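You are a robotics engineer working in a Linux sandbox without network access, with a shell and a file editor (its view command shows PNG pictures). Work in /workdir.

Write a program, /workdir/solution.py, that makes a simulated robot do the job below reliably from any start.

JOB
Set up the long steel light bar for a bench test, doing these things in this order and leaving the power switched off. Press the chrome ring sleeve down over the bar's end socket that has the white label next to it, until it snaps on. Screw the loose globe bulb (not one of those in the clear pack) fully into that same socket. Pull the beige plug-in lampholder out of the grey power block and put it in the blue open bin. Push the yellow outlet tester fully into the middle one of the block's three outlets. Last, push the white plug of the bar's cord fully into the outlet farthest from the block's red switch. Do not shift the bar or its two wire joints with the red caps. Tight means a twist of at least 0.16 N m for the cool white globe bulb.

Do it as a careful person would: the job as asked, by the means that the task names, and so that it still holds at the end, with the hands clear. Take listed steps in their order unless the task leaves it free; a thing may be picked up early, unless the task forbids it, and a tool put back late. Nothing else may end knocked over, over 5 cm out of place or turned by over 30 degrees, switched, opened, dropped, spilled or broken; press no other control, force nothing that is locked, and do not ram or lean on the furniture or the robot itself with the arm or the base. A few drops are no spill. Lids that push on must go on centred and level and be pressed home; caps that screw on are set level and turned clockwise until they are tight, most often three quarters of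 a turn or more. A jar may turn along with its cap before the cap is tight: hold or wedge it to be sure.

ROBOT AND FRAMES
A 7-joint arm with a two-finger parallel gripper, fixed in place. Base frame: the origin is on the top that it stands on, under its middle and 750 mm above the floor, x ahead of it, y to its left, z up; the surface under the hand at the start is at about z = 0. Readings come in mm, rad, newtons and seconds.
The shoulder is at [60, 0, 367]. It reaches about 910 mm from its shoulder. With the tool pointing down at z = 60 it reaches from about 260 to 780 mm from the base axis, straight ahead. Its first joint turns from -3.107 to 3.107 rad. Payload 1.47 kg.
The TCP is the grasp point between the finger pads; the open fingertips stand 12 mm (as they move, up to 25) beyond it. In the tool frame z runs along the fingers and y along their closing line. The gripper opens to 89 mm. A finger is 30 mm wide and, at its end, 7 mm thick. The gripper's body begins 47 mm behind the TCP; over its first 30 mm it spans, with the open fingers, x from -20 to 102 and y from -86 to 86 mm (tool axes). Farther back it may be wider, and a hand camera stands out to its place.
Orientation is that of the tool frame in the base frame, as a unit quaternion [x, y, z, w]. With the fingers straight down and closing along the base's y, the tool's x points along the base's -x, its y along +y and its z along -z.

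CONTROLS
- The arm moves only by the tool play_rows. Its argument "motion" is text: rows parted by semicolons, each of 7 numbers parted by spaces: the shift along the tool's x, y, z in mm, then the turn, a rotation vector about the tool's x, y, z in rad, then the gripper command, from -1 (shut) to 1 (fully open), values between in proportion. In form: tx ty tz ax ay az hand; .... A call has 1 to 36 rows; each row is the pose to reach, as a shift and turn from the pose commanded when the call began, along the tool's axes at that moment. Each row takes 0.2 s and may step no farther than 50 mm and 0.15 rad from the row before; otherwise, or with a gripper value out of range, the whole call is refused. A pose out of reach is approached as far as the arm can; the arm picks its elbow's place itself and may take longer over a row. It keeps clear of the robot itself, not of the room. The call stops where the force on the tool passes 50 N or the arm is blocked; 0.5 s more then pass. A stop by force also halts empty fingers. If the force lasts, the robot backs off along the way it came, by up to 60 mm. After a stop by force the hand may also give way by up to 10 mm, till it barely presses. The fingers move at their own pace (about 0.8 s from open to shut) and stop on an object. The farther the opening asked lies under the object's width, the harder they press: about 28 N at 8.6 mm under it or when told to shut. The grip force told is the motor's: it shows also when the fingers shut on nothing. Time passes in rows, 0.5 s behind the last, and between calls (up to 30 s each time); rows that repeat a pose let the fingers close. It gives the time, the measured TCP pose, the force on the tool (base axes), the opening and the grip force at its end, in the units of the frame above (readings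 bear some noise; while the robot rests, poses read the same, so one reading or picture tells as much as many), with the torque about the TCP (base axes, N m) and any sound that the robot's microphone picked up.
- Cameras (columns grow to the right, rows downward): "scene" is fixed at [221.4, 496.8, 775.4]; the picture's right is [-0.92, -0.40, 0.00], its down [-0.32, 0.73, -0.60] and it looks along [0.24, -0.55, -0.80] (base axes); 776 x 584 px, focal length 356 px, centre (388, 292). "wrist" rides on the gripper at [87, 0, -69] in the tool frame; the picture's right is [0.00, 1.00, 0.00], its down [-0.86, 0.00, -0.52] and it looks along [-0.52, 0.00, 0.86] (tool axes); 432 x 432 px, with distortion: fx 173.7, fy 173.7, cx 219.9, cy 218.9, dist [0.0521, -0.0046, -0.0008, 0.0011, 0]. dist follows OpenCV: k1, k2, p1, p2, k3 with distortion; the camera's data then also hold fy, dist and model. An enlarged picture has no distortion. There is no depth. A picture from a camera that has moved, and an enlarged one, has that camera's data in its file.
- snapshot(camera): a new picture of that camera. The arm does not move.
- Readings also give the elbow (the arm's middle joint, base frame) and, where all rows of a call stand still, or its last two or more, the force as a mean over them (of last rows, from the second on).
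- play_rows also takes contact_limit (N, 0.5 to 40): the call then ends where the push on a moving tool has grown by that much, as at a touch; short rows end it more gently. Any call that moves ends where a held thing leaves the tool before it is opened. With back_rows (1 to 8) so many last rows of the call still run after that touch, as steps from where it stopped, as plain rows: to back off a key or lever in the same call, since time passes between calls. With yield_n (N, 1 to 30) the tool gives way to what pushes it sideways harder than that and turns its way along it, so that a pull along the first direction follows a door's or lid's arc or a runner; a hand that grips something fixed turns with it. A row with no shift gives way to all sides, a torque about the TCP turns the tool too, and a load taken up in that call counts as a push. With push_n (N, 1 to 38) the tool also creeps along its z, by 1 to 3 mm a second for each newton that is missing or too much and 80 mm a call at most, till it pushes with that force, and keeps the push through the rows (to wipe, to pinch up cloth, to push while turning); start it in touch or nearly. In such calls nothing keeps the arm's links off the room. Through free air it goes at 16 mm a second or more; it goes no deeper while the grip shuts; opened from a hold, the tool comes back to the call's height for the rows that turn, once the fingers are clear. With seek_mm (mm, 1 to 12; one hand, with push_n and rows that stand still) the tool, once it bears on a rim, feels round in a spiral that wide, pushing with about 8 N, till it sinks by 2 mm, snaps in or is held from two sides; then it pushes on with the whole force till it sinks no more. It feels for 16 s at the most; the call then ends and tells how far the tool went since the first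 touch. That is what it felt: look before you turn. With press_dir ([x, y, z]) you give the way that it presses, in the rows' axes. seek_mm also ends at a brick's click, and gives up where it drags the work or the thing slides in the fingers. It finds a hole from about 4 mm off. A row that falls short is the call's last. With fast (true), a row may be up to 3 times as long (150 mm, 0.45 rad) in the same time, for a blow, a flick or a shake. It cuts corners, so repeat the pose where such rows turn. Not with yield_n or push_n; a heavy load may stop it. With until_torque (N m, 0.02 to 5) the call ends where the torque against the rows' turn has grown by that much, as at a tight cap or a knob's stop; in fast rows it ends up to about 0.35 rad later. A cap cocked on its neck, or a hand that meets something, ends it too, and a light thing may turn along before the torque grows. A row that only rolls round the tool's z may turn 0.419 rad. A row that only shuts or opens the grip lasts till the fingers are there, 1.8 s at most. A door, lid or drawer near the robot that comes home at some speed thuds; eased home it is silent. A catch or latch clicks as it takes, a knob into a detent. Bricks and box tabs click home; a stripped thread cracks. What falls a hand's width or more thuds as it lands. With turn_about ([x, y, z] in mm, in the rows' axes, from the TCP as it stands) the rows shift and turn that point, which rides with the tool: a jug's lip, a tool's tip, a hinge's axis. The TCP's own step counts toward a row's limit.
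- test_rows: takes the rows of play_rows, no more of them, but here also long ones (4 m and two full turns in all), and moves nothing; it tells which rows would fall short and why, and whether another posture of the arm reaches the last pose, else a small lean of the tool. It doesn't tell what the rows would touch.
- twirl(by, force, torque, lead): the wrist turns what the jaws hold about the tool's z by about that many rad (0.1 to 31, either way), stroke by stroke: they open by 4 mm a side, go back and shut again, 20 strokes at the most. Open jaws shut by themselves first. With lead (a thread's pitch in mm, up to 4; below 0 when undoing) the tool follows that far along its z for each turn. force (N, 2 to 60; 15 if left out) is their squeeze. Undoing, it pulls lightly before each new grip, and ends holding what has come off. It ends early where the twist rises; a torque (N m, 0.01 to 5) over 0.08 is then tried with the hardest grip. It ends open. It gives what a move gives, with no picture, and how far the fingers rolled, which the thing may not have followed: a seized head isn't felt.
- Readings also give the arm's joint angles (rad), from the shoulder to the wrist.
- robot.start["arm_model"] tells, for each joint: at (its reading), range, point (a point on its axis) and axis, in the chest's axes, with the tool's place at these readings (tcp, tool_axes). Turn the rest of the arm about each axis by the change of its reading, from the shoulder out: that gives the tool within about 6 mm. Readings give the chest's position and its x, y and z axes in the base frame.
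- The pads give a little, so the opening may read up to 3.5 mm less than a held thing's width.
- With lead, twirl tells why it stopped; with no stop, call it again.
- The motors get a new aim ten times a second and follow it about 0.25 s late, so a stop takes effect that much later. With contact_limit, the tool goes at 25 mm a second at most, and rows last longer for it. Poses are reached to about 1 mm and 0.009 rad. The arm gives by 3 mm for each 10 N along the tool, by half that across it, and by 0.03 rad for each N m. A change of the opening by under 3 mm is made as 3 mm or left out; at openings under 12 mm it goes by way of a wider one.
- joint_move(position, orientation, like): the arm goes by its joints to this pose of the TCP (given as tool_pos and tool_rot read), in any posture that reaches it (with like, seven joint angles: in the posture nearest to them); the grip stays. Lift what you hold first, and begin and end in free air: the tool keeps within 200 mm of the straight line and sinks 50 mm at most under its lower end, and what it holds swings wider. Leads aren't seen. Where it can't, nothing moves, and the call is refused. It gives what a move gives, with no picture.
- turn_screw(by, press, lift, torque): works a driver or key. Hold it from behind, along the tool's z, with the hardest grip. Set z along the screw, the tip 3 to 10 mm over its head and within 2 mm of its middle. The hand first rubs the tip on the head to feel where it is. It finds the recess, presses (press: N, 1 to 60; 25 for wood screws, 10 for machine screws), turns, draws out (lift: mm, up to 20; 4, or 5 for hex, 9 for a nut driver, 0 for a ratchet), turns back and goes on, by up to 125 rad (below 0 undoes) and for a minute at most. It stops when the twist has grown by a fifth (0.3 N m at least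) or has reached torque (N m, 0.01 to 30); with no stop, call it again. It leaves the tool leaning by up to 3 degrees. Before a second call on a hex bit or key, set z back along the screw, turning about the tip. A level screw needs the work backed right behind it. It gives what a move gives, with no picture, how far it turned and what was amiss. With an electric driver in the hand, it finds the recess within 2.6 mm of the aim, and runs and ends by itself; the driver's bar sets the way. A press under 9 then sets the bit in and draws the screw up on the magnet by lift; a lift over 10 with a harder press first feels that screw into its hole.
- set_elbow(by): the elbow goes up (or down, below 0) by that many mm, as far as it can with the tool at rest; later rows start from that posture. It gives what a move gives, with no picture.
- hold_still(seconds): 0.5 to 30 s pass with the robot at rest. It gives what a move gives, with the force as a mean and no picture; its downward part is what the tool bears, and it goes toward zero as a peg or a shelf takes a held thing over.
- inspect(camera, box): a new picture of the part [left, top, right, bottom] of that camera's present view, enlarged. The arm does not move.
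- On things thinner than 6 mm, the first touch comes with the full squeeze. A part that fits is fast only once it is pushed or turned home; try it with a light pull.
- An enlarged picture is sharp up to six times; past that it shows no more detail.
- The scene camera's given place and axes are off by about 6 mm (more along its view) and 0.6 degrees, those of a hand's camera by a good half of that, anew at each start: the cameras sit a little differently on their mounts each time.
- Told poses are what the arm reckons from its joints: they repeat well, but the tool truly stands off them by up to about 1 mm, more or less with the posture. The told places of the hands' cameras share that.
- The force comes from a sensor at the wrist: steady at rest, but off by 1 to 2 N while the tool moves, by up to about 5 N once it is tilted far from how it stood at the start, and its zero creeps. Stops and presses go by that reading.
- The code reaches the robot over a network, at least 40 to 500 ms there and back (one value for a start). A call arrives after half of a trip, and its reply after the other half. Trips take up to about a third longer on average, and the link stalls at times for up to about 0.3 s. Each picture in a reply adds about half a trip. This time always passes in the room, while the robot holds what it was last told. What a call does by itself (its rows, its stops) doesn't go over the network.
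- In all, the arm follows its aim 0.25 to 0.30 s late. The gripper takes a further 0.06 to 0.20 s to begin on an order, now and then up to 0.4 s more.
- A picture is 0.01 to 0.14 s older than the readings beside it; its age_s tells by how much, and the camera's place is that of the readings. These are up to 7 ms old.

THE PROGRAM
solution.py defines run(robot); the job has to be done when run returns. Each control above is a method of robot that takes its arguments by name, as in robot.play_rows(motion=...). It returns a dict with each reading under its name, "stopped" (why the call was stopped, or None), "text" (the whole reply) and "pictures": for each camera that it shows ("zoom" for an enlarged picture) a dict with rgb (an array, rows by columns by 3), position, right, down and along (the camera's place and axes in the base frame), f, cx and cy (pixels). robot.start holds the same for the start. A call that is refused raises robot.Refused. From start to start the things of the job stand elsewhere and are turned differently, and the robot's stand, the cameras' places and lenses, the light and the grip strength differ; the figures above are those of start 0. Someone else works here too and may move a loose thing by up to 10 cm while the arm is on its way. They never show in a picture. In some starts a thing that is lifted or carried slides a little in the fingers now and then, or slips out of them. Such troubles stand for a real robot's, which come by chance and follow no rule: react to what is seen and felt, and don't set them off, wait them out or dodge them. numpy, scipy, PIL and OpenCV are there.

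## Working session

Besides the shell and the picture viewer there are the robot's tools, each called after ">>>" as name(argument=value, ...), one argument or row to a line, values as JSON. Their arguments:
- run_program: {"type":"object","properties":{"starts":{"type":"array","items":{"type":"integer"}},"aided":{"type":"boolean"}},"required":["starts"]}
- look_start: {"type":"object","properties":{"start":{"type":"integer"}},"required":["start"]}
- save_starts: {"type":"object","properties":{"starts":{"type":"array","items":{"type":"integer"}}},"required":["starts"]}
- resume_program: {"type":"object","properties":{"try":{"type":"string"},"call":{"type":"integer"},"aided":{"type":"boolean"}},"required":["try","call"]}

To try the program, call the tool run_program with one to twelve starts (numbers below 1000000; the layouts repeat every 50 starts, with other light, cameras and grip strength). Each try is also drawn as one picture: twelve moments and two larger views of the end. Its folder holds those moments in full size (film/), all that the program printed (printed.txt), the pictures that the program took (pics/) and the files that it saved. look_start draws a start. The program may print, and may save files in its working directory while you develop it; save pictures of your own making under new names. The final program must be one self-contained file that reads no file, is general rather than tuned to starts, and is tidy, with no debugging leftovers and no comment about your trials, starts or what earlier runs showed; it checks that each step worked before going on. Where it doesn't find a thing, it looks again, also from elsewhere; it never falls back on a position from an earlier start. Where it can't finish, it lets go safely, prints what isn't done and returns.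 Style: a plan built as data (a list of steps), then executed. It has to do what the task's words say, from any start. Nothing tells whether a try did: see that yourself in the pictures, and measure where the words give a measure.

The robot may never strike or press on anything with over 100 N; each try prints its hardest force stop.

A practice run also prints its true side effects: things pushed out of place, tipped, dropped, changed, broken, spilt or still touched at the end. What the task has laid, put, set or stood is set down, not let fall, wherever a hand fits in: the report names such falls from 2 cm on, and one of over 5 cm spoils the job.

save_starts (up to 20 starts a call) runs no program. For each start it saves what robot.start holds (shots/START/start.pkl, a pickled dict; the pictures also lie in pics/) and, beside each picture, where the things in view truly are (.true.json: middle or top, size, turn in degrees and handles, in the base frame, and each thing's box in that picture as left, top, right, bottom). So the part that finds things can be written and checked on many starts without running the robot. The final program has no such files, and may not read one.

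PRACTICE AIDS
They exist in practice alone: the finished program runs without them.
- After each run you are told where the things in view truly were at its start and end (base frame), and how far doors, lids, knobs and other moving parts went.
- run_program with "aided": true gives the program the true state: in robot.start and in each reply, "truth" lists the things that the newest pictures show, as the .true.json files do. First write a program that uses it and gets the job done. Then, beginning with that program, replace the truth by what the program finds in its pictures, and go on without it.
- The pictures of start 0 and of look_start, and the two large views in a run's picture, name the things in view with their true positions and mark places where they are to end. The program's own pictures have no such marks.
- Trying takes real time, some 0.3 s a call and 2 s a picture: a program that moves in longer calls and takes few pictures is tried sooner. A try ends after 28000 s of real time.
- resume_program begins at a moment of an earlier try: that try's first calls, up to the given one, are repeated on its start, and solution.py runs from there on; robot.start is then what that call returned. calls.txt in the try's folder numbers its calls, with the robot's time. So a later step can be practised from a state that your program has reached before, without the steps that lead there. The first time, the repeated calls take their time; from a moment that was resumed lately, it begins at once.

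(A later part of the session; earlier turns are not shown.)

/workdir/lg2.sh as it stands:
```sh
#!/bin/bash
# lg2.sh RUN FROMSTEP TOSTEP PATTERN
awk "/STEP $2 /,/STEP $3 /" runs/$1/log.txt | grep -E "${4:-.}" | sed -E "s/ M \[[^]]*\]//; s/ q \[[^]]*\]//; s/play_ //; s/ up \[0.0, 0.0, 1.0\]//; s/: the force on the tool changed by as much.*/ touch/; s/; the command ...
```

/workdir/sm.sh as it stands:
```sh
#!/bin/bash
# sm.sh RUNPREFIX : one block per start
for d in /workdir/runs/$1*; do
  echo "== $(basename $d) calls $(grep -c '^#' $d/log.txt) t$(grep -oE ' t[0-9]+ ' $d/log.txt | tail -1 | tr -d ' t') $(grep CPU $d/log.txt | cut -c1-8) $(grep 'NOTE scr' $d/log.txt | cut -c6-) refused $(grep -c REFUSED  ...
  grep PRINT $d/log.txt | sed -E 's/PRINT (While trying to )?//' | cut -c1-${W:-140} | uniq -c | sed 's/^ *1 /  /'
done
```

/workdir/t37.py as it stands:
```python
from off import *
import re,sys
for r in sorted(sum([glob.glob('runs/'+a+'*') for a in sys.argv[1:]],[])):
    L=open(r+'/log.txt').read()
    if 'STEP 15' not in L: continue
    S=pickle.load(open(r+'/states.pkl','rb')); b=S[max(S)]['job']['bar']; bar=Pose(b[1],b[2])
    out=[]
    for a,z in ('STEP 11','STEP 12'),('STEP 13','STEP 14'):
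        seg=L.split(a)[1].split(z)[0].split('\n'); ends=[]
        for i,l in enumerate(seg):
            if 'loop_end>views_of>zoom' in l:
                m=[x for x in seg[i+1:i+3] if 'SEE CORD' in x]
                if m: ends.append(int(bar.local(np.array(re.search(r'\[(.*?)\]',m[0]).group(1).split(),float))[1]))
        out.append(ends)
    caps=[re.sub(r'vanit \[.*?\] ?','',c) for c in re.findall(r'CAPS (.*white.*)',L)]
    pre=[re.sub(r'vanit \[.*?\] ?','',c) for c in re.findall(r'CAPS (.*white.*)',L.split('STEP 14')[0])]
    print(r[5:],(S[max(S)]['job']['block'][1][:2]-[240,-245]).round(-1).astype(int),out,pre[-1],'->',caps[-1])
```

```bash
cd /workdir; cat src/6_job.py
```

```text
# ---------------------------------------------------------------- the job

def tester_hold(angle, tips, roll=0.0, side=-1, penalty=0.0):
    """A hold of the tester; rolled by a quarter turn, it goes across its thinner way."""
    width = 27 if 45 < roll % 180 < 135 else 31
    return flat_hold(angle, side, tips, width, width + 22, roll, penalty)


def moving_holds(angle, tips, roll=0.0):
    """Holds of the tester from above, tilted by more or less."""
    return [tester_hold(angle + tilt, tips, roll + lean, side, abs(tilt) / 15 + abs(lean) / 4)
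            for tilt in (0, 15, -15, 30, -30) for side in (1, -1) for lean in (0, 15, -15)]


def tight_holds(pose, axis):
    """Holds from above, across one of its axes, for a tester that has fallen in among other things."""
    width, across, holds = (71, 31, 27)[axis], pose.R[:, axis], []
    middle = pose(TESTER.spot * (axis > 0))
    if abs(across[2]) < 0.7:
        for side, tilt, aside in grid((1, -1), (0, 20, -20), (0, 10, -10) + (20, -20, 28, -28) * (axis > 0)):
            R = axes_from(side * across, np.cross(side * across, -UP))[:, [0, 2, 1]] * (1, 1, -1)
            tool = Pose(middle + aside * R[:, 0], turn(across, tilt) @ R).backed(tip_length(width))
            holds.append(Hold(pose.inverse() @ tool, width, width + 8, 0.0, abs(tilt) / 20 + abs(aside) / 10))
    return holds


def plug_hold(side, pitch, roll):
    """A hold of the plug from above. Where it leans aside, the lower finger keeps close to the plug, off the cord."""
    height = abs(roll) / 7 + abs(pitch) / 4 - 5
    hold = flat_hold(pitch - 90, side, (0, height), 23, 31, roll, abs(roll) / 8 + abs(pitch) / 15 + (side < 0))
    return hold._replace(pose=hold.pose.moved((0, roll / 5, 0)))


def in_outlet(y, front, facing):
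    """The pose, in the block's frame, of a thing whose point `front` is pushed home onto an outlet."""
    return Pose((0, y, 0), axes_from(np.array([facing, 0.0, 0.0]), -UP)) @ Pose(-np.array(front))


SLEEVE_HOLDS = round_holds(11, 49.5, 66, tilts=(0, 10, 20, 30))
BULB_HOLDS = round_holds(5, 76.5, FULL_OPENING, squeeze=70)
LAMPHOLDER_HOLDS = round_holds(-11, 35, 52, tilts=(0, 10, -10, 20, -20, 30, -30))
SLEEVE_RUN_UP = 50.0
SLEEVE_FOLLOW_THROUGH = 25.0, 31.0      # of the first push, and of any further one
BULB_PITCH = 3.6
BULB_LEAST_TURN = 6.0       # rad; its thread is about twice as long
BULB_TWIST = 0.26           # N m; well over what counts as tight

# What goes into an outlet has to be taken aslant, and the tester from lying label down. For each way
# that such a thing may lie: the holds that bring it on, how it then lies (None: it is ready to
# go in), and holds that only move it to where the arm can reach those.
TESTER_TURNS = {
    LABEL_DOWN: ([tester_hold(29, (-4, -1.5))], None, moving_holds(-90, (-12, -3), 180)),
    ON_ITS_END: ([tester_hold(123, (-16, -1.5))], LABEL_DOWN, moving_holds(180, (-16, 0))),
    LEANING_BACK: ([tester_hold(133, (-14, -1.5))], LABEL_DOWN, moving_holds(195, (-16, 0))),
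    LEANING_OVER: ([tester_hold(118, (-16, -1.5))], LABEL_DOWN, moving_holds(165, (-16, 0))),
    **{rest: ([tester_hold(-147, (-16, 1.5), roll)], ON_ITS_END, moving_holds(-90, (-12, -3), roll))
       for rest, roll in ((LABEL_UP, 0), (ON_ONE_SIDE, -90), (ON_OTHER_SIDE, 90))},
}
PLUG_FROM_ABOVE = [plug_hold(*choice)
                   for choice in grid((1, -1), (0, 12, -12, 24, -24), (0, 7, -7, 14, -14, 19, -19))]
PLUG_ASLANT = flat_hold(-31, 1, (4.5, 9.5), 23, 34)
PLUG_TURNS = {PLUG.rests[0]: ([PLUG_ASLANT], None, PLUG_FROM_ABOVE)}

# seat: its pose when home, in the block's frame; lead: from where it is brought there; prongs: their length;
# back: how far its back lies behind its origin; opening: that of the fingers as they come down on its back.
Insert = namedtuple("Insert", "thing turns seat lead prongs back opening")
TESTER_INSERT = Insert(TESTER, TESTER_TURNS, in_outlet(0, (17.5, 0, -2.5), -1), (0, 0, HOVER), 18.5, 36, 0)
PLUG_INSERT = Insert(PLUG, PLUG_TURNS, in_outlet(OUTLET_PITCH, (9, 0, 0), 1), (110, 190, 35), 16, 25, 30)
OUTLET_TRIES = [(-0.6, 0.3), (3, 0), (-4, 0), (-1, 1.5), (1.5, -1.5), (-2, -1)]     # where to begin feeling for it

# The cord runs round the red caps and under their wires, so it has to be drawn out low and from slack.
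# The crossing is given as (x, y, heading) in the bar's frame, the places to park from the table under the block.
PLUG_CROSSING = [(-148, 123, 34), (-80, 91, 74), (10, 81, 84), (90, 80, 70), (165, 72, 58)]
PLUG_PARKS = [(230, 340), (200, 315), (250, 375), (165, 290), (200, 400)]
PLUG_LIFT = 25.0
CORD_WIDTH = 4.9
CAP_SHIFT = 20.0            # the red caps count as shifted from this distance on


class Job(Bench):
    """The steps of the job. Each raises Trouble unless it has seen or felt that it worked."""

    def __init__(self, robot):
        super().__init__(robot)
        self.follow_through = SLEEVE_FOLLOW_THROUGH[0]
        self.screwed = 0.0      # rad that the bulb has been turned by
        self.caps = None        # the middle of the two red caps, as first seen

    # Getting to know the bench

    def survey(self):
        """Finds the block from high above."""
        views = []
        self.room.put("things", Pose(), (150, -900, 0), (900, 900, 130))
        self.room.put("shelf", Pose(), (400, -900, 640), (900, 250, 900))
        self.arm.line(self.arm.pose.raised(min(0.0, 260 - self.arm.pose.p[2])))
        sweep = [-50, 10, 65] if azimuth_of(self.arm.pose.p) < 10 else [65, 10, -50]
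        for azimuth in [*sweep, 90, 40, -20, -80]:
            try:
                self.overlook(azimuth)
            except OutOfReach:
                continue
            views.append(self.eye.wide())
            if len(views) >= 3 and (block := search_block(views)).score > 0.4:
                self.set_block(block.pose)
                return self.room.put("things", self.floor, (90, -420, 0), (320, 720, 100))
        raise Trouble("the power block is not to be found")

    def set_block(self, pose):
        self.block, self.floor = pose, standing(*pose.p[:2], 0, pose.yaw)
        for name, solid in FURNITURE.items():
            self.room.put(name, self.floor, *solid)
        self.note(LAMPHOLDER, LAMPHOLDER.rests[0].moved(self.floor([0, -OUTLET_PITCH, 0])))

    def set_bar(self, pose):
        self.bar = pose
        self.room.put("bar", pose, (-53, -23.5, -RIM_HEIGHT), (53, 460, 20 - RIM_HEIGHT))
        self.room.put("socket", pose, (-8, -8, -RIM_HEIGHT), (8, 8, -10), 10)
        self.room.put("other sockets", pose, (-10, 137, -RIM_HEIGHT), (10, 440, -10), 10)

    def by_bar(self, x, y, height=0.0):
        """A point given in the bar's frame, at a height over the table."""
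        return self.bar([x, y, height - RIM_HEIGHT])

    def learn_mount(self):
        """Looks at the two free outlets from five sides, which fixes their place and the camera's mount."""
        middle, views, poses = self.block([0, OUTLET_PITCH / 2, 0]), [], []
        for distance, slant, swing in (260, 20, 0), (190, 30, 70), (170, 10, 0), (190, 30, -70), (260, 35, 130):
            try:
                self.look_at(middle, distance, slant, swing)
            except OutOfReach:
                continue
            view = self.eye.zoom(middle, 60)
            match = fit(OUTLETS, [view], poses[-1] if poses else self.block, (12, 12, 2, 0, 0, 2), 1.5)[0]
            if match.score > 0.4:
                views.append(view), poses.append(match.pose)
        if len(views) < 3:
            raise Trouble("the outlets are not clearly seen")
        self.eye.mount, block = calibrate(OUTLETS, views, poses, BLOCK_TOP)
        self.set_block(block)

    def find_bar(self):
        """Finds the bar's labelled end from above, and makes sure of it from nearer by."""
        for _ in self.lookouts(self.floor([40, 480, 0]), RIM_HEIGHT):
            guess = search_bar(self.eye.wide(), self.on_bench)
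            if guess.score > 0.25:
                for view in self.views_of(guess.pose([0, 50, 0]), 260, 130):
                    match = fit(BAR, [view], guess.pose, (10, 10, 0, 0, 0, 8), 2)[0]
                    if match.score > 0.38:
                        return self.set_bar(match.pose)
        raise Trouble("the light bar is not to be found")

    def find_loose_things(self):
        """Finds what stands about, so that the hand can go low round it."""
        self.find(BIN, self.floor([200, -30, 0]))
        self.find(TESTER, self.floor([100, 150, 0]))
        self.find(BULB, self.by_bar(120, -120))
        self.room.remove("things")

    def find_socket(self):
        """The exact place of the labelled socket, from close above."""
        for view in self.views_of(self.bar.p, 190, 45):
            match = fit(SOCKET, [view], self.bar, (15, 15, 0, 0, 0, 0), 1.5)[0]
            if match.score > 0.3:
                return self.set_bar(match.pose)
        raise Trouble("the socket is not clearly seen")

    def fetch(self, thing, holds, near, then=lambda grasp: []):
        """Finds a thing and takes hold of it, following it if it is moved meanwhile."""
        for _ in range(4):
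            self.find(thing, near)
            try:
                return self.pick(thing, holds, then)
            except Moved as trouble:
                print(f"Looking again: {trouble}.")
                across = self.hold.pose.R[:, 1]
                holds = [hold._replace(penalty=hold.penalty + abs(hold.pose.R[:, 1] @ across)) for hold in holds]
        raise Trouble(f"the {thing.name} could not be taken")

    # The sleeve and the bulb

    def press_sleeve(self):
        arm = self.arm
        if self.stands_in(SLEEVE, Pose(self.bar.p + 2.5 * UP)):
            self.pick(SLEEVE, SLEEVE_HOLDS)
            self.lift()
        elif not self.load:
            self.find_socket()
            self.fetch(SLEEVE, SLEEVE_HOLDS, self.bar.p)
            self.lift()
        seat = self.carry([(0, pose) for pose in turned(Pose(self.bar.p + 2.5 * UP))], skip=["socket", "bar"])
        self.line_up(seat, 26)
        arm.listen()
        self.sink_into(seat, 1.5)
        if not arm.heard("snap"):
            # The snap takes more force than the fingers can keep up, so the push is a brisk one.
            over = arm.pose
            arm.line(over.raised(SLEEVE_RUN_UP), stride=10)
            self.check_hold()
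            arm.nudge(-(SLEEVE_RUN_UP + self.follow_through) * UP, fast=True)
            self.follow_through = SLEEVE_FOLLOW_THROUGH[1]
            arm.line(over.raised(arm.pose.p[2] - over.p[2]), stride=10)     # undoes the bar's creep under the load
        if not arm.heard("snap"):
            raise BadHold("the sleeve did not snap on")
        self.let_go()
        self.note(SLEEVE, seat)

    def set_bulb(self):
        if self.stands_in(BULB, Pose(self.bar.p + 40 * UP)):
            return
        if not self.load:
            self.find_socket()
            self.fetch(BULB, BULB_HOLDS, self.bar.p)
            self.lift()
        seat = self.carry([(0, pose) for pose in turned(Pose(self.bar.p + 44.5 * UP))])
        self.line_up(seat, 25)
        self.sink_into(seat, 2)
        self.arm.nudge(-UP)
        self.screw(min(2.5, 2.7 - self.arm.q[6]), 0.2, until_torque=0.1)
        self.let_go()

    def tighten_bulb(self):
        arm, backed_off = self.arm, False
        self.note(BULB, Pose(np.r_[self.bar.p[:2], self.places[BULB.name].p[2]]))
        grasps = turned(Pose(self.places[BULB.name].p + 5 * UP, pointing_down(0)))
        arm.grip(FULL_OPENING)
        grasp = arm.approach([(0, [taking(grasp)], grasp) for grasp in grasps], FULL_OPENING, [BULB.name])
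        arm.line(grasp, stride=10, touch=5)
        for _ in range(12):
            if self.stroke(3.6) < BULB_TWIST:
                continue
            if self.screwed > BULB_LEAST_TURN or backed_off:
                break
            backed_off = True       # tight so soon, it sits askew on the thread
            for _ in range(2):
                self.stroke(-max(0.5, min(3.6, self.screwed + 0.5)))
        else:
            raise Trouble("the bulb does not get tight")
        self.room.put(BULB.name, self.places[BULB.name], *BULB.bulk[:2], 46)    # the least push would shift the bar
        arm.line(arm.pose.raised(100), stride=25)

    def stroke(self, angle):
        """Takes a new grip on the bulb and turns it by so many rad, or till it is tight; gives the twist."""
        arm, bulb = self.arm, self.places[BULB.name]
        self.roll(-1.8 * np.sign(angle) - arm.q[6], 0.4)
        arm.settle(Pose(bulb.p + 5 * UP, pointing_down(arm.pose.yaw)))
        if arm.grip(70) < 73:
            raise Trouble("the bulb is not in the socket")
        idle, before = arm.moment[2], self.screwed
        if angle > 0:
            arm.nudge(-0.8 * UP)
            stopped = self.screw(angle, 0.12, until_torque=0.1)
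            while stopped and arm.q[6] < 2.8 and abs(arm.moment[2] - idle) < BULB_TWIST:
                self.screw(0.05, 0.05)
        else:
            self.screw(angle, 0.12)
        self.note(BULB, bulb.raised((before - self.screwed) * BULB_PITCH / (2 * np.pi)))
        twist = abs(arm.moment[2] - idle)
        arm.grip(FULL_OPENING)
        return twist

    def roll(self, angle, stride, lead=0.0, **options):
        """Turns the tool about its own axis by so many rad, going down a thread of this lead."""
        angles = np.linspace(0, angle, int(abs(angle) / stride - 1e-6) + 2)[1:]
        return self.arm.play([(0, 0, a * lead / (2 * np.pi), 0, 0, a) for a in angles], **options)

    def screw(self, angle, stride, **options):
        """Turns the bulb down its thread; tells whether that was stopped."""
        before = self.arm.q[6]
        stopped = self.roll(angle, stride, BULB_PITCH, **options)
        self.screwed += self.arm.q[6] - before
        return stopped

    # The lampholder

    def bin_lampholder(self):
        arm = self.arm
        place = self.find(BIN, self.floor([200, -30, 0]))
        if not self.load:
            self.pull_lampholder()
        tools = [(abs(aside) / 20, Pose(place.p - 25 * UP, pointing_down(place.yaw + flip + aside)))
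                 for flip in (0, 180) for aside in (0, 15, -15)]
        seat = self.carry([(cost, tool @ self.held) for cost, tool in tools], skip=[BIN.name])
        if self.eye.zoom(place.p, 115).share_within(BLUE, place(grid((-60, 60), (-88, 88), (-75, 0)))) < 0.86:
            raise Trouble("the bin has moved")
        arm.line(self.tool_for(seat).raised(20), stride=10, touch=4)
        if self.touch_down(seat, beyond=20) > 20:
            raise Trouble("the lampholder met the bin's rim")
        self.let_go()

    def pull_lampholder(self):
        arm, place = self.arm, self.places[LAMPHOLDER.name]
        self.pick(LAMPHOLDER, LAMPHOLDER_HOLDS)
        arm.listen()
        arm.line(arm.pose.raised(40), stride=20)
        if not arm.heard("pop"):
            self.let_go()
            self.note(LAMPHOLDER, place)
            raise Trouble("the lampholder did not come out")
< truncated lines 303-309 >
...ands_in(insert.thing, seat):
            if not self.load:
                self.make_ready(insert)
            self.carry([(0, seat.raised(insert.prongs - 6))], skip=["block", TESTER.name],
                       lead=self.block.R @ insert.lead)
            self.start_in_outlet(insert)
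        self.press_home(insert)

    def make_ready(self, insert):
        """Takes and lays down a thing till it can be lifted in the hold from which it goes in."""
        thing = insert.thing
        for _ in range(9):
            rest = rest_of(thing, self.find(thing, self.floor([150, 250, 0])))
            try:
                goal = self.take_up(insert, rest)
            except Moved as trouble:
                print(f"Looking again: {trouble}.")
                continue
            self.lift(PLUG_LIFT if thing is PLUG else HOVER)
            if goal is None:
                return
            self.lay(goal, insert.turns[goal][0])
        raise Trouble(f"the {thing.name} could not be taken in the right hold")

    def take_up(self, insert, rest):
        """Takes a thing in the most useful hold that is within reach; gives the rest to lay it in next."""
        thing, (holds, goal, moving) = insert.thing, insert.turns[rest]
        choices = [(holds, goal, []), (moving, rest, [])]
        if thing is TESTER:
            choices += [(tight_holds(self.places[thing.name], axis), rest, ["pen"]) for axis in (1, 2, 0)]
        for holds, goal, skip in choices:
            if holds:
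                with suppress(OutOfReach):
                    self.pick(thing, holds, skip=skip)
                    return goal
        raise OutOfReach(f"the {thing.name} is out of the fingers' reach")

    def start_in_outlet(self, insert):
        """Puts the held thing's prongs into an outlet, far enough for it to stand there."""
        arm, seat = self.arm, self.block @ insert.seat
        self.line_up(seat, insert.prongs + 6)
        arm.listen()
        for shift in OUTLET_TRIES:
            aim = seat.moved(self.block.R[:, :2] @ shift)
            self.slide_over(aim)
            height = self.touch_down(aim, force=3, beyond=0)
            if height > insert.prongs - 4:
                touched = arm.pose.p[2]
                arm.play(np.zeros((3, 6)), push_n=10, seek_mm=4, press_dir=(-UP @ arm.pose.R).tolist())
                height += arm.pose.p[2] - touched
            if height <= insert.prongs - 4:
                arm.press(13)
                arm.add_load(-0.9)
                if self.is_caught():
                    return self.let_go()
            arm.line(self.tool_for(aim).raised(insert.prongs + 6), stride=6)
            self.check_hold()
            self.follow_slide()
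        raise BadHold(f"the {self.load.name} did not find the slots")

    def is_caught(self):
        """Whether the held thing's prongs are in the slots, which then hold it from both sides."""
        places = []
        for shift in 2.5, -5, 2.5:
            self.arm.nudge(shift * self.block.R[:, 1])
            places.append(self.arm.pose.p)
        return norm(places[1] - places[0]) < 2

    def press_home(self, insert):
        """Presses with the fingertips on the back of a thing that stands in an outlet till it snaps in."""
        arm, seat = self.arm, self.block @ insert.seat
        if not arm.heard("snap"):
            back = seat([-insert.back, 0, 0])
            clearance = self.places[insert.thing.name].p[2] - seat.p[2] + 4
            options = []
            for azimuth, tilt in grid(range(0, 360, 90), (0, 8, -8, 16, -16, 24, -24)):
                tool = Pose(back, pointing_down(self.block.yaw + azimuth, tilt)).backed(tip_length(0))
                if insert.opening == 0:
                    tool = tool.moved(15 * np.sign(tool.R[2, 0]) * tool.R[:, 0] * (tilt != 0))
                if insert.opening == 0 or azimuth % 180:
                    play = tool.moved(-15 * level(azimuth_of(tool.p)))
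                    options.append((abs(tilt) / 16, [[tool.raised(70), tool, play]], tool))
            arm.grip(insert.opening)
            tool = arm.approach(options, insert.opening, [insert.thing.name])
            arm.settle(tool.raised(70))
            arm.line(tool.raised(clearance), stride=10, touch=4)
            arm.grip(0)
            if arm.line(tool.raised(-3), stride=2, touch=3):
                arm.press(37)
                if not arm.heard("snap") and not arm.reply["stopped"]:
                    arm.add_load(0.6)
                arm.add_load(-1)
            else:
                self.forget(insert.thing)
            arm.grip(insert.opening)
            arm.line(tool.raised(70), stride=15)
        if not arm.heard("snap"):
            raise Trouble(f"the {insert.thing.name} did not snap in")
        self.note(insert.thing, seat)
        arm.listen()

    # The cord

    def watch_caps(self):
        """Notes where the red caps lie; later on, checks that they still lie there."""
        point = self.by_bar(-78, 204, 8)
        found = (view.patches(RED, point, 110)[:2] for view in self.views_of(point, 280, 130, slant=0))
        caps = next(filter(None, found), None)
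        if not caps:
            raise Trouble("the red caps are not to be seen")
        middle = np.mean(caps, axis=0)
        if self.caps is None:
            self.caps = middle
        if norm(middle - self.caps) > CAP_SHIFT:
            raise Trouble(f"the red caps are seen {norm(middle - self.caps):.0f} mm from their place")

    def lay(self, rest, next_holds=()):
        """The plug is towed to its place: its cord, if lifted, would lift the wires and their caps."""
        if self.load is not PLUG:
            return super().lay(rest, next_holds)

        def retaking(pose):
            return [taking(pose @ standing(0, 0, yaw=spring) @ PLUG_ASLANT.pose) for spring in (0, -10, -20)]

        def towing(pose):
            round_bulb = self.by_bar(160, -20, PLUG_LIFT) + self.tool_for(pose).p - pose.p * (1, 1, 0)
            beside_bar = self.bar.local(arm.pose.p)[1] > 0
            return curve(arm.pose, [round_bulb] * int(beside_bar), self.tool_for(pose).raised(PLUG_LIFT))

        arm = self.arm
        parks = [(i / 3 + abs(aside) / 40, self.floor @ standing(x, y, yaw=90 + aside) @ rest)
                 for i, (x, y) in enumerate(PLUG_PARKS) for aside in (0, 10, -10, 20, -20, 40, -40)]
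        parks = [(cost + self.wear(pose), pose) for cost, pose in parks]
        try:
            options = [(cost, [[arm.pose, *towing(pose), *leaving(self.tool_for(pose))[1:]], *retaking(pose)], pose)
                       for cost, pose in parks]
            pose = arm.choose(options, self.hold.opening)[0]
            self.tow(towing(pose))
        except OutOfReach:
            pose = self.carry(parks, retaking)
        self.set_down(pose)

    def cross_bar(self):
        """Takes the plug low over the bar, to the side from which the cord can be drawn out."""
        @lru_cache(maxsize=None)
        def passing(x, y, heading):
            tools = [self.arm.leant(self.by_bar(x, y + aside, 33), pointing_down(self.bar.yaw + heading))
                     for aside in range(0, 21, 4)]
            return max(tools, key=lambda tool: min(self.arm.hand_gap(tool, 31, [PLUG.name]), 7))

        def crossing(grasp):
            flip = 180 * (grasp.R[:, 0] @ self.places[PLUG.name].R[:, 0] < 0)
            ahead = [stop for stop in PLUG_CROSSING[:-1] if stop[0] > self.bar.local(grasp.p)[0] + 20]
            return [passing(x, y, heading + flip) for x, y, heading in [*ahead, PLUG_CROSSING[-1]]]

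        if not self.load:
            self.fetch(PLUG, PLUG_FROM_ABOVE, self.by_bar(-195, 135), crossing)
            self.lift(PLUG_LIFT)
        self.tow(crossing(self.arm.pose))
        carried = self.arm.pose @ self.held
        self.set_down(Pose(np.r_[carried.p[:2], PLUG.rests[0].p[2]], carried.R))

    def pay_out(self, far):
        """Carries cord out beyond the red caps till its loop lies at y = far, so that the plug draws on slack."""
        reached, carried = 0.0, False
        for _ in range(5):
            before, reached = reached, self.loop_end()
            lack = far - reached
            if lack < 18 or carried and reached < before + 8:       # far enough, or as far as it will go
                return
            middle = self.by_bar(-245, 115)
            self.look_at(middle, 280, slant=0)
            view, options = self.eye.zoom(middle, 140), []
            for y in range(40, 215, 25):
                guess = Pose(self.by_bar(-255, y), self.bar.R)
                strand = fit(CORD, [view], guess, (110, 0, 0, 0, 0, 50), 2, axes=self.bar.R)[0]
                if strand.score > 0.42 and self.room.gap_to("stand", strand.pose.p) > 25:
                    options += self.cord_ways(strand.pose, min(90 + 1.3 * lack, 230))
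            carried = self.carry_cord(*self.arm.approach(options, 36))
        raise Trouble("the cord does not stay out")

    def loop_end(self):
        """How far along the bar the cord's loop reaches."""
        middle = self.by_bar(-145, 320)
        guess = Pose(middle, self.bar.R @ turn(UP, 90))
        for view in self.views_of(middle, 280, 140, slant=0):
            strand = fit(CORD, [view], guess, (0, 130, 0, 0, 0, 50), 2, axes=self.bar.R)[0]
            if strand.score > 0.35:
                return self.bar.local(strand.pose.p)[1]
        raise Trouble("the cord's loop is not clearly seen")

    def cord_ways(self, strand, wanted):
        """Options for taking the cord at a place and carrying it about the wanted distance along its loop."""
        arm, options, (x, y, _) = self.arm, [], self.bar.local(strand.p)
        for flip, lean, end_y in grid((0, 180), (0, 18, -18, 33, -33), (290, 270, 250, 230)):
            R = pointing_down(strand.yaw + 90 + flip)
            grasp = arm.leant(strand.p, R, R[:, 1], lean)
            stops = [(min(max(x + 20, 0.5 * x - 115), -190), (y + end_y) / 2, 88), (0.45 * x - 78, end_y, 72)]
            way = [arm.leant(self.by_bar(x, y, 32), pointing_down(self.bar.yaw + heading + flip))
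                   for x, y, heading in stops]
            way.append(way[-1].raised(-24))
            cost = (abs(np.hypot(stops[1][0] - x, end_y - y) - wanted) + 290 - end_y) / 30 + abs(lean) / 12
            options.append((cost, [[grasp.raised(80), grasp, *way, way[-1].raised(100)]], (grasp, way)))
        return options

    def carry_cord(self, grasp, way):
        """Takes the cord and lays it down at the end of a way; tells whether it stayed in the fingers."""
        arm = self.arm
        arm.grip(36)
        arm.line(grasp.raised(15), stride=20)
        arm.line(grasp.raised(-6), stride=2, touch=3)
        arm.nudge(0.7 * UP)
        arm.grip(0)
        for pose in [arm.pose.raised(20), *way]:
            if abs(arm.width - CORD_WIDTH) > 2.5 or arm.line(pose, stride=15):
                break
        carried = arm.pose.is_like(way[-1])
        arm.grip(36)
        arm.line(arm.pose.raised(100), stride=25)
        return carried

    def draw_cord(self):
        """Draws the slack through under the wires by taking the plug halfway to the block."""
        if not self.load:
            self.fetch(PLUG, PLUG_FROM_ABOVE, self.by_bar(*PLUG_CROSSING[-1][:2]))
            self.lift(PLUG_LIFT)
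        self.lay(PLUG.rests[0])

    # Ending, and getting out of trouble

    def stand_clear(self):
        self.arm.grip(60)
        self.overlook(0)

    def recover(self, afresh):
        """After trouble: brings the hand up; to begin afresh, lays down what it holds."""
        arm = self.arm
        del arm.refused[:-2]
        if not self.still_held():
            arm.line(arm.pose.raised(max(0.0, 170 - arm.pose.p[2])), stride=15)
            return
        carried = (arm.pose @ self.held).p
        low = self.load is PLUG and self.room.gap_to("block", carried) > 60
        arm.line(arm.pose.raised(max(0.0, (8 + PLUG_LIFT if low else 110) - carried[2])), stride=10)
        if self.load is TESTER or afresh and self.load is not LAMPHOLDER:
            self.lay(rest_of(self.load, self.places[self.load.name]))

    def give_up(self):
        """Sets down what the hand holds, at worst right where it is, and lifts the hand."""
        with suppress(Trouble):
            if self.still_held():
                self.lay(rest_of(self.load, self.places[self.load.name]))
        with suppress(Trouble):
            if self.still_held():
                self.arm.line(self.arm.pose.raised(-self.arm.pose.p[2]), stride=10, touch=3)
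                self.let_go()
        with suppress(Trouble):
            self.recover(False)


# needed: whether the plan has to end when the step fails.
Step = namedtuple("Step", "title action tries needed", defaults=[True])


def build_plan(job):
    return [
        Step("find the power block", job.survey, 2),
        Step("measure the outlets", job.learn_mount, 2),
        Step("find the light bar", job.find_bar, 2),
        Step("find the bin, the tester and the bulb", job.find_loose_things, 2),
        Step("press the sleeve onto the labelled socket", job.press_sleeve, 8),
        Step("set the bulb in that socket", job.set_bulb, 6),
        Step("screw the bulb tight", job.tighten_bulb, 3),
        Step("move the lampholder from the block to the bin", job.bin_lampholder, 6),
        Step("push the tester into the middle outlet", partial(job.plug_in, TESTER_INSERT), 8),
        Step("note where the red caps lie", job.watch_caps, 2, needed=False),
        Step("bring the plug across the bar", job.cross_bar, 5),
        Step("pay out slack cord", partial(job.pay_out, 350), 3, needed=False),
        Step("draw the cord halfway", job.draw_cord, 5),
        Step("pay out more cord", partial(job.pay_out, 385), 3, needed=False),
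        Step("push the plug into the outlet farthest from the switch", partial(job.plug_in, PLUG_INSERT), 8),
        Step("leave the red caps where they were", job.watch_caps, 2, needed=False),
        Step("take the hand away", job.stand_clear, 2, needed=False),
    ]


def carry_out(job, step):
    """Does a step, with its further tries; tells whether it is done."""
    for attempt in range(step.tries):
        try:
            step.action()
            return True
        except Trouble as trouble:
            print(f"While trying to {step.title}: {trouble}.")
            afresh = isinstance(trouble, BadHold) or attempt % 3 == 2
        try:
            job.recover(afresh)
        except Trouble as trouble:
            print(f"While clearing up: {trouble}.")
    return False


def run(robot):
    job, undone = Job(robot), []
    plan = build_plan(job)
    for index, step in enumerate(plan):
        if carry_out(job, step):
            continue
        if step.needed:
            job.give_up()
            undone += plan[index:]
            break
        undone.append(step)
    print("Not done: " + "; ".join(step.title for step in undone) if undone else "The job is done.")
```

```bash
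cd /workdir; ./sm.sh 082; python t37.py 082; W=170 ./lg2.sh 082_start217 8 9 "press_home|start_in_outlet|PRINT" | head -80
```

```text
== 082_start104 calls 528 t801 CPU 73.2 screwed 11.1 refused 0 | black [2, -1] white [2, 11]
  push the tester into the middle outlet: the tester slipped out of the fingers.
  The job is done.
== 082_start201 calls 513 t738 CPU 84.9 screwed 11.8 refused 0 | black [0, -2] white [3, 11]
  The job is done.
== 082_start202 calls 521 t762 CPU 75.7 screwed 11.1 refused 0 | black [0, 0] white [1, 14]
  The job is done.
== 082_start205 calls 517 t776 CPU 83.9 screwed 11.9 refused 0 | black [3, 0] white [5, 12]
  The job is done.
== 082_start207 calls 456 t762 CPU 125. screwed 12.4 refused 0 | black [1, 1] white [-3, 0]
  push the tester into the middle outlet: the tester slipped out of the fingers.
      2 Looking again: the fingers did not shut on the plug.
      5 bring the plug across the bar: there is no way to reach it.
  Not done: bring the plug across the bar; pay out slack cord; draw the cord halfway; pay out more cord; push the plug into the outlet farthes
== 082_start208 calls 525 t876 CPU 83.8 screwed 11.3 refused 1 | black [1, -3] white [3, 10]
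  The job is done.
== 082_start213 calls 524 t781 CPU 85.2 screwed 12.8 refused 0 | black [2, 2] white [4, 14]
  The job is done.
== 082_start217 calls 497 t667 CPU 68.1 screwed 11.9 refused 0 | 
      8 push the tester into the middle outlet: the tester did not snap in.
  Not done: push the tester into the middle outlet; note where the red caps lie; bring the plug across the bar; pay out slack cord; draw the c
== 082_start222 calls 780 t1284 CPU 187. screwed 11.9 refused 1 | black [3, 1] white [4, 13]
      2 push the tester into the middle outlet: the tester slipped out of the fingers.
  Looking again: the tester is no longer where it was.
      5 push the tester into the middle outlet: the tester did not snap in.
  The job is done.
== 082_start231 calls 573 t874 CPU 97.6 screwed 12.4 refused 0 | black [2, -1] white [4, 12]
  push the tester into the middle outlet: the tester slipped out of the fingers.
  The job is done.
082_start104 [  0 400] [[232, 309, 351], [227, 292, 386]] black [2, 3] white [4, 14] -> black [2, -1] white [2, 11]
082_start201 [0 0] [[224, 326, 366], [261, 353, 372]] black [0, 0] white [3, 11] -> black [0, -2] white [3, 11]
082_start202 [  0 400] [[231, 311, 354], [232, 328, 361, 356]] black [2, 4] white [3, 17] -> black [0, 0] white [1, 14]
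082_start205 [0 0] [[225, 319, 359], [251, 330, 423]] black [3, 0] white [5, 11] -> black [3, 0] white [5, 12]
082_start208 [ 0 50] [[226, 330, 361], [247, 351, 424]] black [1, -1] white [4, 9] -> black [1, -3] white [3, 10]
082_start213 [0 0] [[227, 315, 357], [244, 312, 409]] black [2, 3] white [5, 14] -> black [2, 2] white [4, 14]
082_start222 [0 0] [[226, 318, 359], [249, 326, 395]] black [1, 1] white [0, 0] -> black [3, 1] white [4, 13]
082_start231 [  0 -50] [[227, 292, 348], [261, 304, 363, 376]] black [2, 0] white [4, 12] -> black [2, -1] white [4, 12]
#304 plug_in>start_in_outlet>line_up>line t453 [249.4 154.6 116.9] F [-0.7 -0.4 -0.3] w 31.9 
#305 pic 42 plug_in>start_in_outlet>line_up>follow_slide>zoom
#306 plug_in>start_in_outlet>line_up>settle>line t457 [249.9 155.1 106.9] F [-0.5 -0.5 0. ] w 31.9 
#307 plug_in>start_in_outlet>slide_over>settle>line t458 [249.9 155. 107. ] F [-0.4 -0.4 0.2] w 31.9 
#308 plug_in>start_in_outlet>touch_down>line t460 [249.9 155.1 99.1] F [ 0.1 -0.4 1. ] w 31.9 ["stopped in row 6 touch
#309 plug_in>start_in_outlet t464 [252. 156.1 93.1] F [-0.3 -0.9 0.9] w 31.9 ['the tool went since the first touch: [1.8, 0.9, -6.1]', 'stopped in row 3: it sank and bear
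#310 plug_in>start_in_outlet>press>nudge t465 [252.2 156.2 93.1] F [-0.6 -1.1 4.2] w 31.9 
#311 plug_in>start_in_outlet>press>nudge t466 [252.5 156.3 91.7] F [-1.5 -1.5 7.1] w 31.9 
#312 plug_in>start_in_outlet>press>nudge t466 [252. 156.5 91. ] F [-0.7 -1.7 6.7] w 31.9 
#313 plug_in>start_in_outlet>press>nudge t467 [251.9 156.1 89.6] F [-0.2 0.4 6.4] w 31.9 
#314 plug_in>start_in_outlet>press>nudge t468 [252.1 156.1 88.9] F [-0.4 0.4 9.7] w 31.9 
#315 plug_in>start_in_outlet>press>nudge t469 [252. 155.9 88.7] F [ 0. 2.3 11. ] w 31.9 
#316 plug_in>start_in_outlet>press>nudge t470 [252. 155.7 88.2] F [-0.4 2.4 13.4] w 31.9 
#317 plug_in>start_in_outlet>press>nudge t470 [251.9 155.7 88.2] F [ 0.6 1.9 14.2] w 31.9 
#318 plug_in>start_in_outlet>add_load>nudge t471 [252. 156. 88.2] F [-0.7 0.3 0.9] w 31.9 
#319 plug_in>start_in_outlet>is_caught>nudge t472 [251.9 156.3 88.2] F [ 0.3 -4.3 1.5] w 31.9 
#320 plug_in>start_in_outlet>is_caught>nudge t473 [251.9 155.3 88.1] F [-0.4 5.4 -0.9] w 31.9 
#321 plug_in>start_in_outlet>is_caught>nudge t474 [252.2 155.8 88.1] F [-1.1 0.4 3.8] w 31.9 
#322 plug_in>start_in_outlet>let_go>grip t475 [251.9 156. 87.1] F [-0.4 -0.3 0.4] w 52.8 
#323 plug_in>start_in_outlet>let_go>line t476 [277.7 156.8 130.4] F [-0.7 -0.4 0.3] w 52.8 
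#324 plug_in>start_in_outlet>let_go>line t477 [276.7 156.4 190.3] F [-0.7 -0.4 0.4] w 52.8 
#325 plug_in>press_home>grip t479 [277.7 156.9 190.2] F [-0.4 -0.3 0.2] w 0.0 
#326 joint plug_in>press_home>approach>travel t480 [228.6 155.1 191.1] F [-0.4 -0.4 0.7] w 0.0 
#327 plug_in>press_home>line t483 [228.7 155. 130.8] F [-0.3 -0.4 0.2] w 0.0 
#328 plug_in>press_home>grip t484 [228.6 154.9 130.9] F [-0.4 -0.2 0.3] w 0.0 
#329 plug_in>press_home>line t485 [228.7 155. 128.1] F [-0.7 -0.2 0.7] w 0.0 ["stopped in row 3 touch
#330 plug_in>press_home>press>nudge t486 [228.9 155. 127.9] F [-1. -0.6 3. ] w 0.0 
#331 plug_in>press_home>press>nudge t487 [228.8 155.3 127.7] F [-0.7 -0.9 5.4] w 0.0 
#332 plug_in>press_home>press>nudge t488 [229.8 155.6 127.2] F [-2.1 -0.8 11.4] w 0.0 
#333 plug_in>press_home>press>nudge t489 [229.8 155.1 127. ] F [-1.2 0.2 13.3] w 0.0 
#334 plug_in>press_home>press>nudge t489 [226.3 154.2 124.3] F [-1.1 -0.5 12.7] w 0.0 
#335 plug_in>press_home>press>nudge t490 [227. 154.4 124.2] F [-3.5 -0.8 16.6] w 0.0 
#336 plug_in>press_home>press>nudge t491 [228.4 154.4 124. ] F [-4.9 -1.6 22.9] w 0.0 
#337 plug_in>press_home>press>nudge t492 [228.4 154.5 124. ] F [-5.6 -2.6 26.6] w 0.0 
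#338 plug_in>press_home>press>nudge t492 [228.3 154.8 123.9] F [-6.1 -5.6 30.5] w 0.0 
#339 plug_in>press_home>press>nudge t493 [228.4 154.9 123.9] F [-10.6 -6.2 38.7] w 0.0 
#340 plug_in>press_home>add_load>nudge t494 [228.1 154.9 123.8] F [-1.3 -1.6 4. ] w 0.0 ['stopped in row 1: the force on the tool passed its limit at 59 N (the readings a
#341 plug_in>press_home>add_load>nudge t495 [228.2 154.9 123.8] F [-1.1 -1.4 3.8] w 0.0 
#342 plug_in>press_home>grip t496 [228.2 154.9 123.8] F [-1.1 -1.3 3.7] w 0.0 
#343 plug_in>press_home>line t497 [229.1 154.2 191. ] F [-0.3 -0.5 -0.1] w 0.0 
PRINT While trying to push the tester into the middle outlet: the tester did not snap in.
#348 plug_in>press_home>grip t503 [255.3 171.4 147.9] F [-0.6 -0.3 0.2] w 0.0 
#349 joint plug_in>press_home>approach>travel t505 [228.7 155.2 191.3] F [-0.4 -0.4 0. ] w 0.0 
#350 plug_in>press_home>line t509 [228.6 154.8 124.3] F [ 0. -0.4 0.2] w 0.0 ["stopped in row 7 touch
#351 plug_in>press_home>grip t510 [228.5 154.7 124.4] F [-0.3 -0.6 0.2] w 0.0 
#352 plug_in>press_home>line t511 [228.7 154.8 124.3] F [-0.3 -0.5 0.5] w 0.0 ["stopped in row 2 touch
#353 plug_in>press_home>press>nudge t511 [228.7 154.8 124.3] F [-1.1 -0.8 3.6] w 0.0 
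#354 plug_in>press_home>press>nudge t512 [228.8 154.9 124.2] F [-3.2 -1.9 10.6] w 0.0 
#355 plug_in>press_home>press>nudge t513 [228.7 155. 124.2] F [-2.3 -3. 13.2] w 0.0 
#356 plug_in>press_home>press>nudge t514 [228.7 155.2 124.1] F [-4.6 -3.8 19.7] w 0.0 
#357 plug_in>press_home>press>nudge t514 [228.7 155.2 124.1] F [-6.5 -1.8 23. ] w 0.0 
#358 plug_in>press_home>press>nudge t515 [228.7 155. 124. ] F [-9.7 0.2 29.6] w 0.0 
#359 plug_in>press_home>press>nudge t516 [228.7 154.9 124. ] F [-10.9 -0.2 33.1] w 0.0 
#360 plug_in>press_home>press>nudge t517 [228.7 154.7 124. ] F [-12.1 -0.6 36.6] w 0.0 
#361 plug_in>press_home>press>nudge t518 [228.7 154.6 123.9] F [-13.2 -0.8 40.1] w 0.0 
#362 plug_in>press_home>add_load>nudge t518 [228.5 154.2 123.9] F [-1.1 -0.9 3.3] w 0.0 ['stopped in row 1: the force on the tool passed its limit at 56 N (the readings a
#363 plug_in>press_home>add_load>nudge t519 [228.5 154.3 123.9] F [-1.1 -0.7 3.3] w 0.0 
#364 plug_in>press_home>grip t520 [228.5 154.3 123.9] F [-1.1 -0.7 3.2] w 0.0 
#365 plug_in>press_home>line t522 [228.8 154.5 190.3] F [-0.6 -0.1 0.2] w 0.0 
PRINT While trying to push the tester into the middle outlet: the tester did not snap in.
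#370 plug_in>press_home>grip t528 [255.3 171.3 147.7] F [-0.5 -0.2 0.2] w 0.0 
#371 joint plug_in>press_home>approach>travel t530 [228.2 154.7 191.3] F [-0.5 -0.1 0. ] w 0.0 
#372 plug_in>press_home>line t533 [228.7 155. 124.6] F [-0.3 -0.1 0.4] w 0.0 
#373 plug_in>press_home>grip t534 [228.6 154.9 124.8] F [-0.2 -0.1 0.6] w 0.0 
#374 plug_in>press_home>line t535 [229.1 154.8 123.9] F [-0.6 -0.4 1.3] w 0.0 ["stopped in row 3 touch
#375 plug_in>press_home>press>nudge t536 [229.1 154.9 123.9] F [ 0.5 -1.1 3. ] w 0.0 
#376 plug_in>press_home>press>nudge t536 [229.2 155.1 123.8] F [-3.6 -1.8 10.9] w 0.0 
#377 plug_in>press_home>press>nudge t537 [229.1 155. 123.8] F [-3.6 0.1 12.9] w 0.0 
#378 plug_in>press_home>press>nudge t538 [229.1 155. 123.7] F [-5.6 -1. 20. ] w 0.0 
#379 plug_in>press_home>press>nudge t539 [229.1 155. 123.7] F [-8. 1.4 23.2] w 0.0 
#380 plug_in>press_home>press>nudge t540 [229.1 154.8 123.6] F [-10. 0.5 29.7] w 0.0 
#381 plug_in>press_home>press>nudge t540 [229.1 154.7 123.6] F [-11.1 0. 33.3] w 0.0 
#382 plug_in>press_home>press>nudge t541 [229.1 154.7 123.6] F [-13.8 -1.1 41.3] w 0.0 
#383 plug_in>press_home>add_load>nudge t542 [229. 154.8 123.8] F [-1.8 -0.8 4.3] w 0.0 ['stopped in row 1: the force on the tool passed its limit at 65 N (the readings ar
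#384 plug_in>press_home>add_load>nudge t543 [229. 154.8 123.8] F [-1.6 -0.4 4.2] w 0.0 
#385 plug_in>press_home>grip t544 [229. 154.8 123.8] F [-1.4 -0.6 4.1] w 0.0 
#386 plug_in>press_home>line t545 [228. 154.4 191. ] F [-0.6 -0.2 0.5] w 0.0 
PRINT While trying to push the tester into the middle outlet: the tester did not snap in.
#391 plug_in>press_home>grip t551 [255.5 171.4 147.9] F [-0.2 -0.2 0.1] w 0.0 
#392 joint plug_in>press_home>approach>travel t553 [228.8 154.8 190.9] F [-0.6 -0.1 0.1] w 0.0 
```

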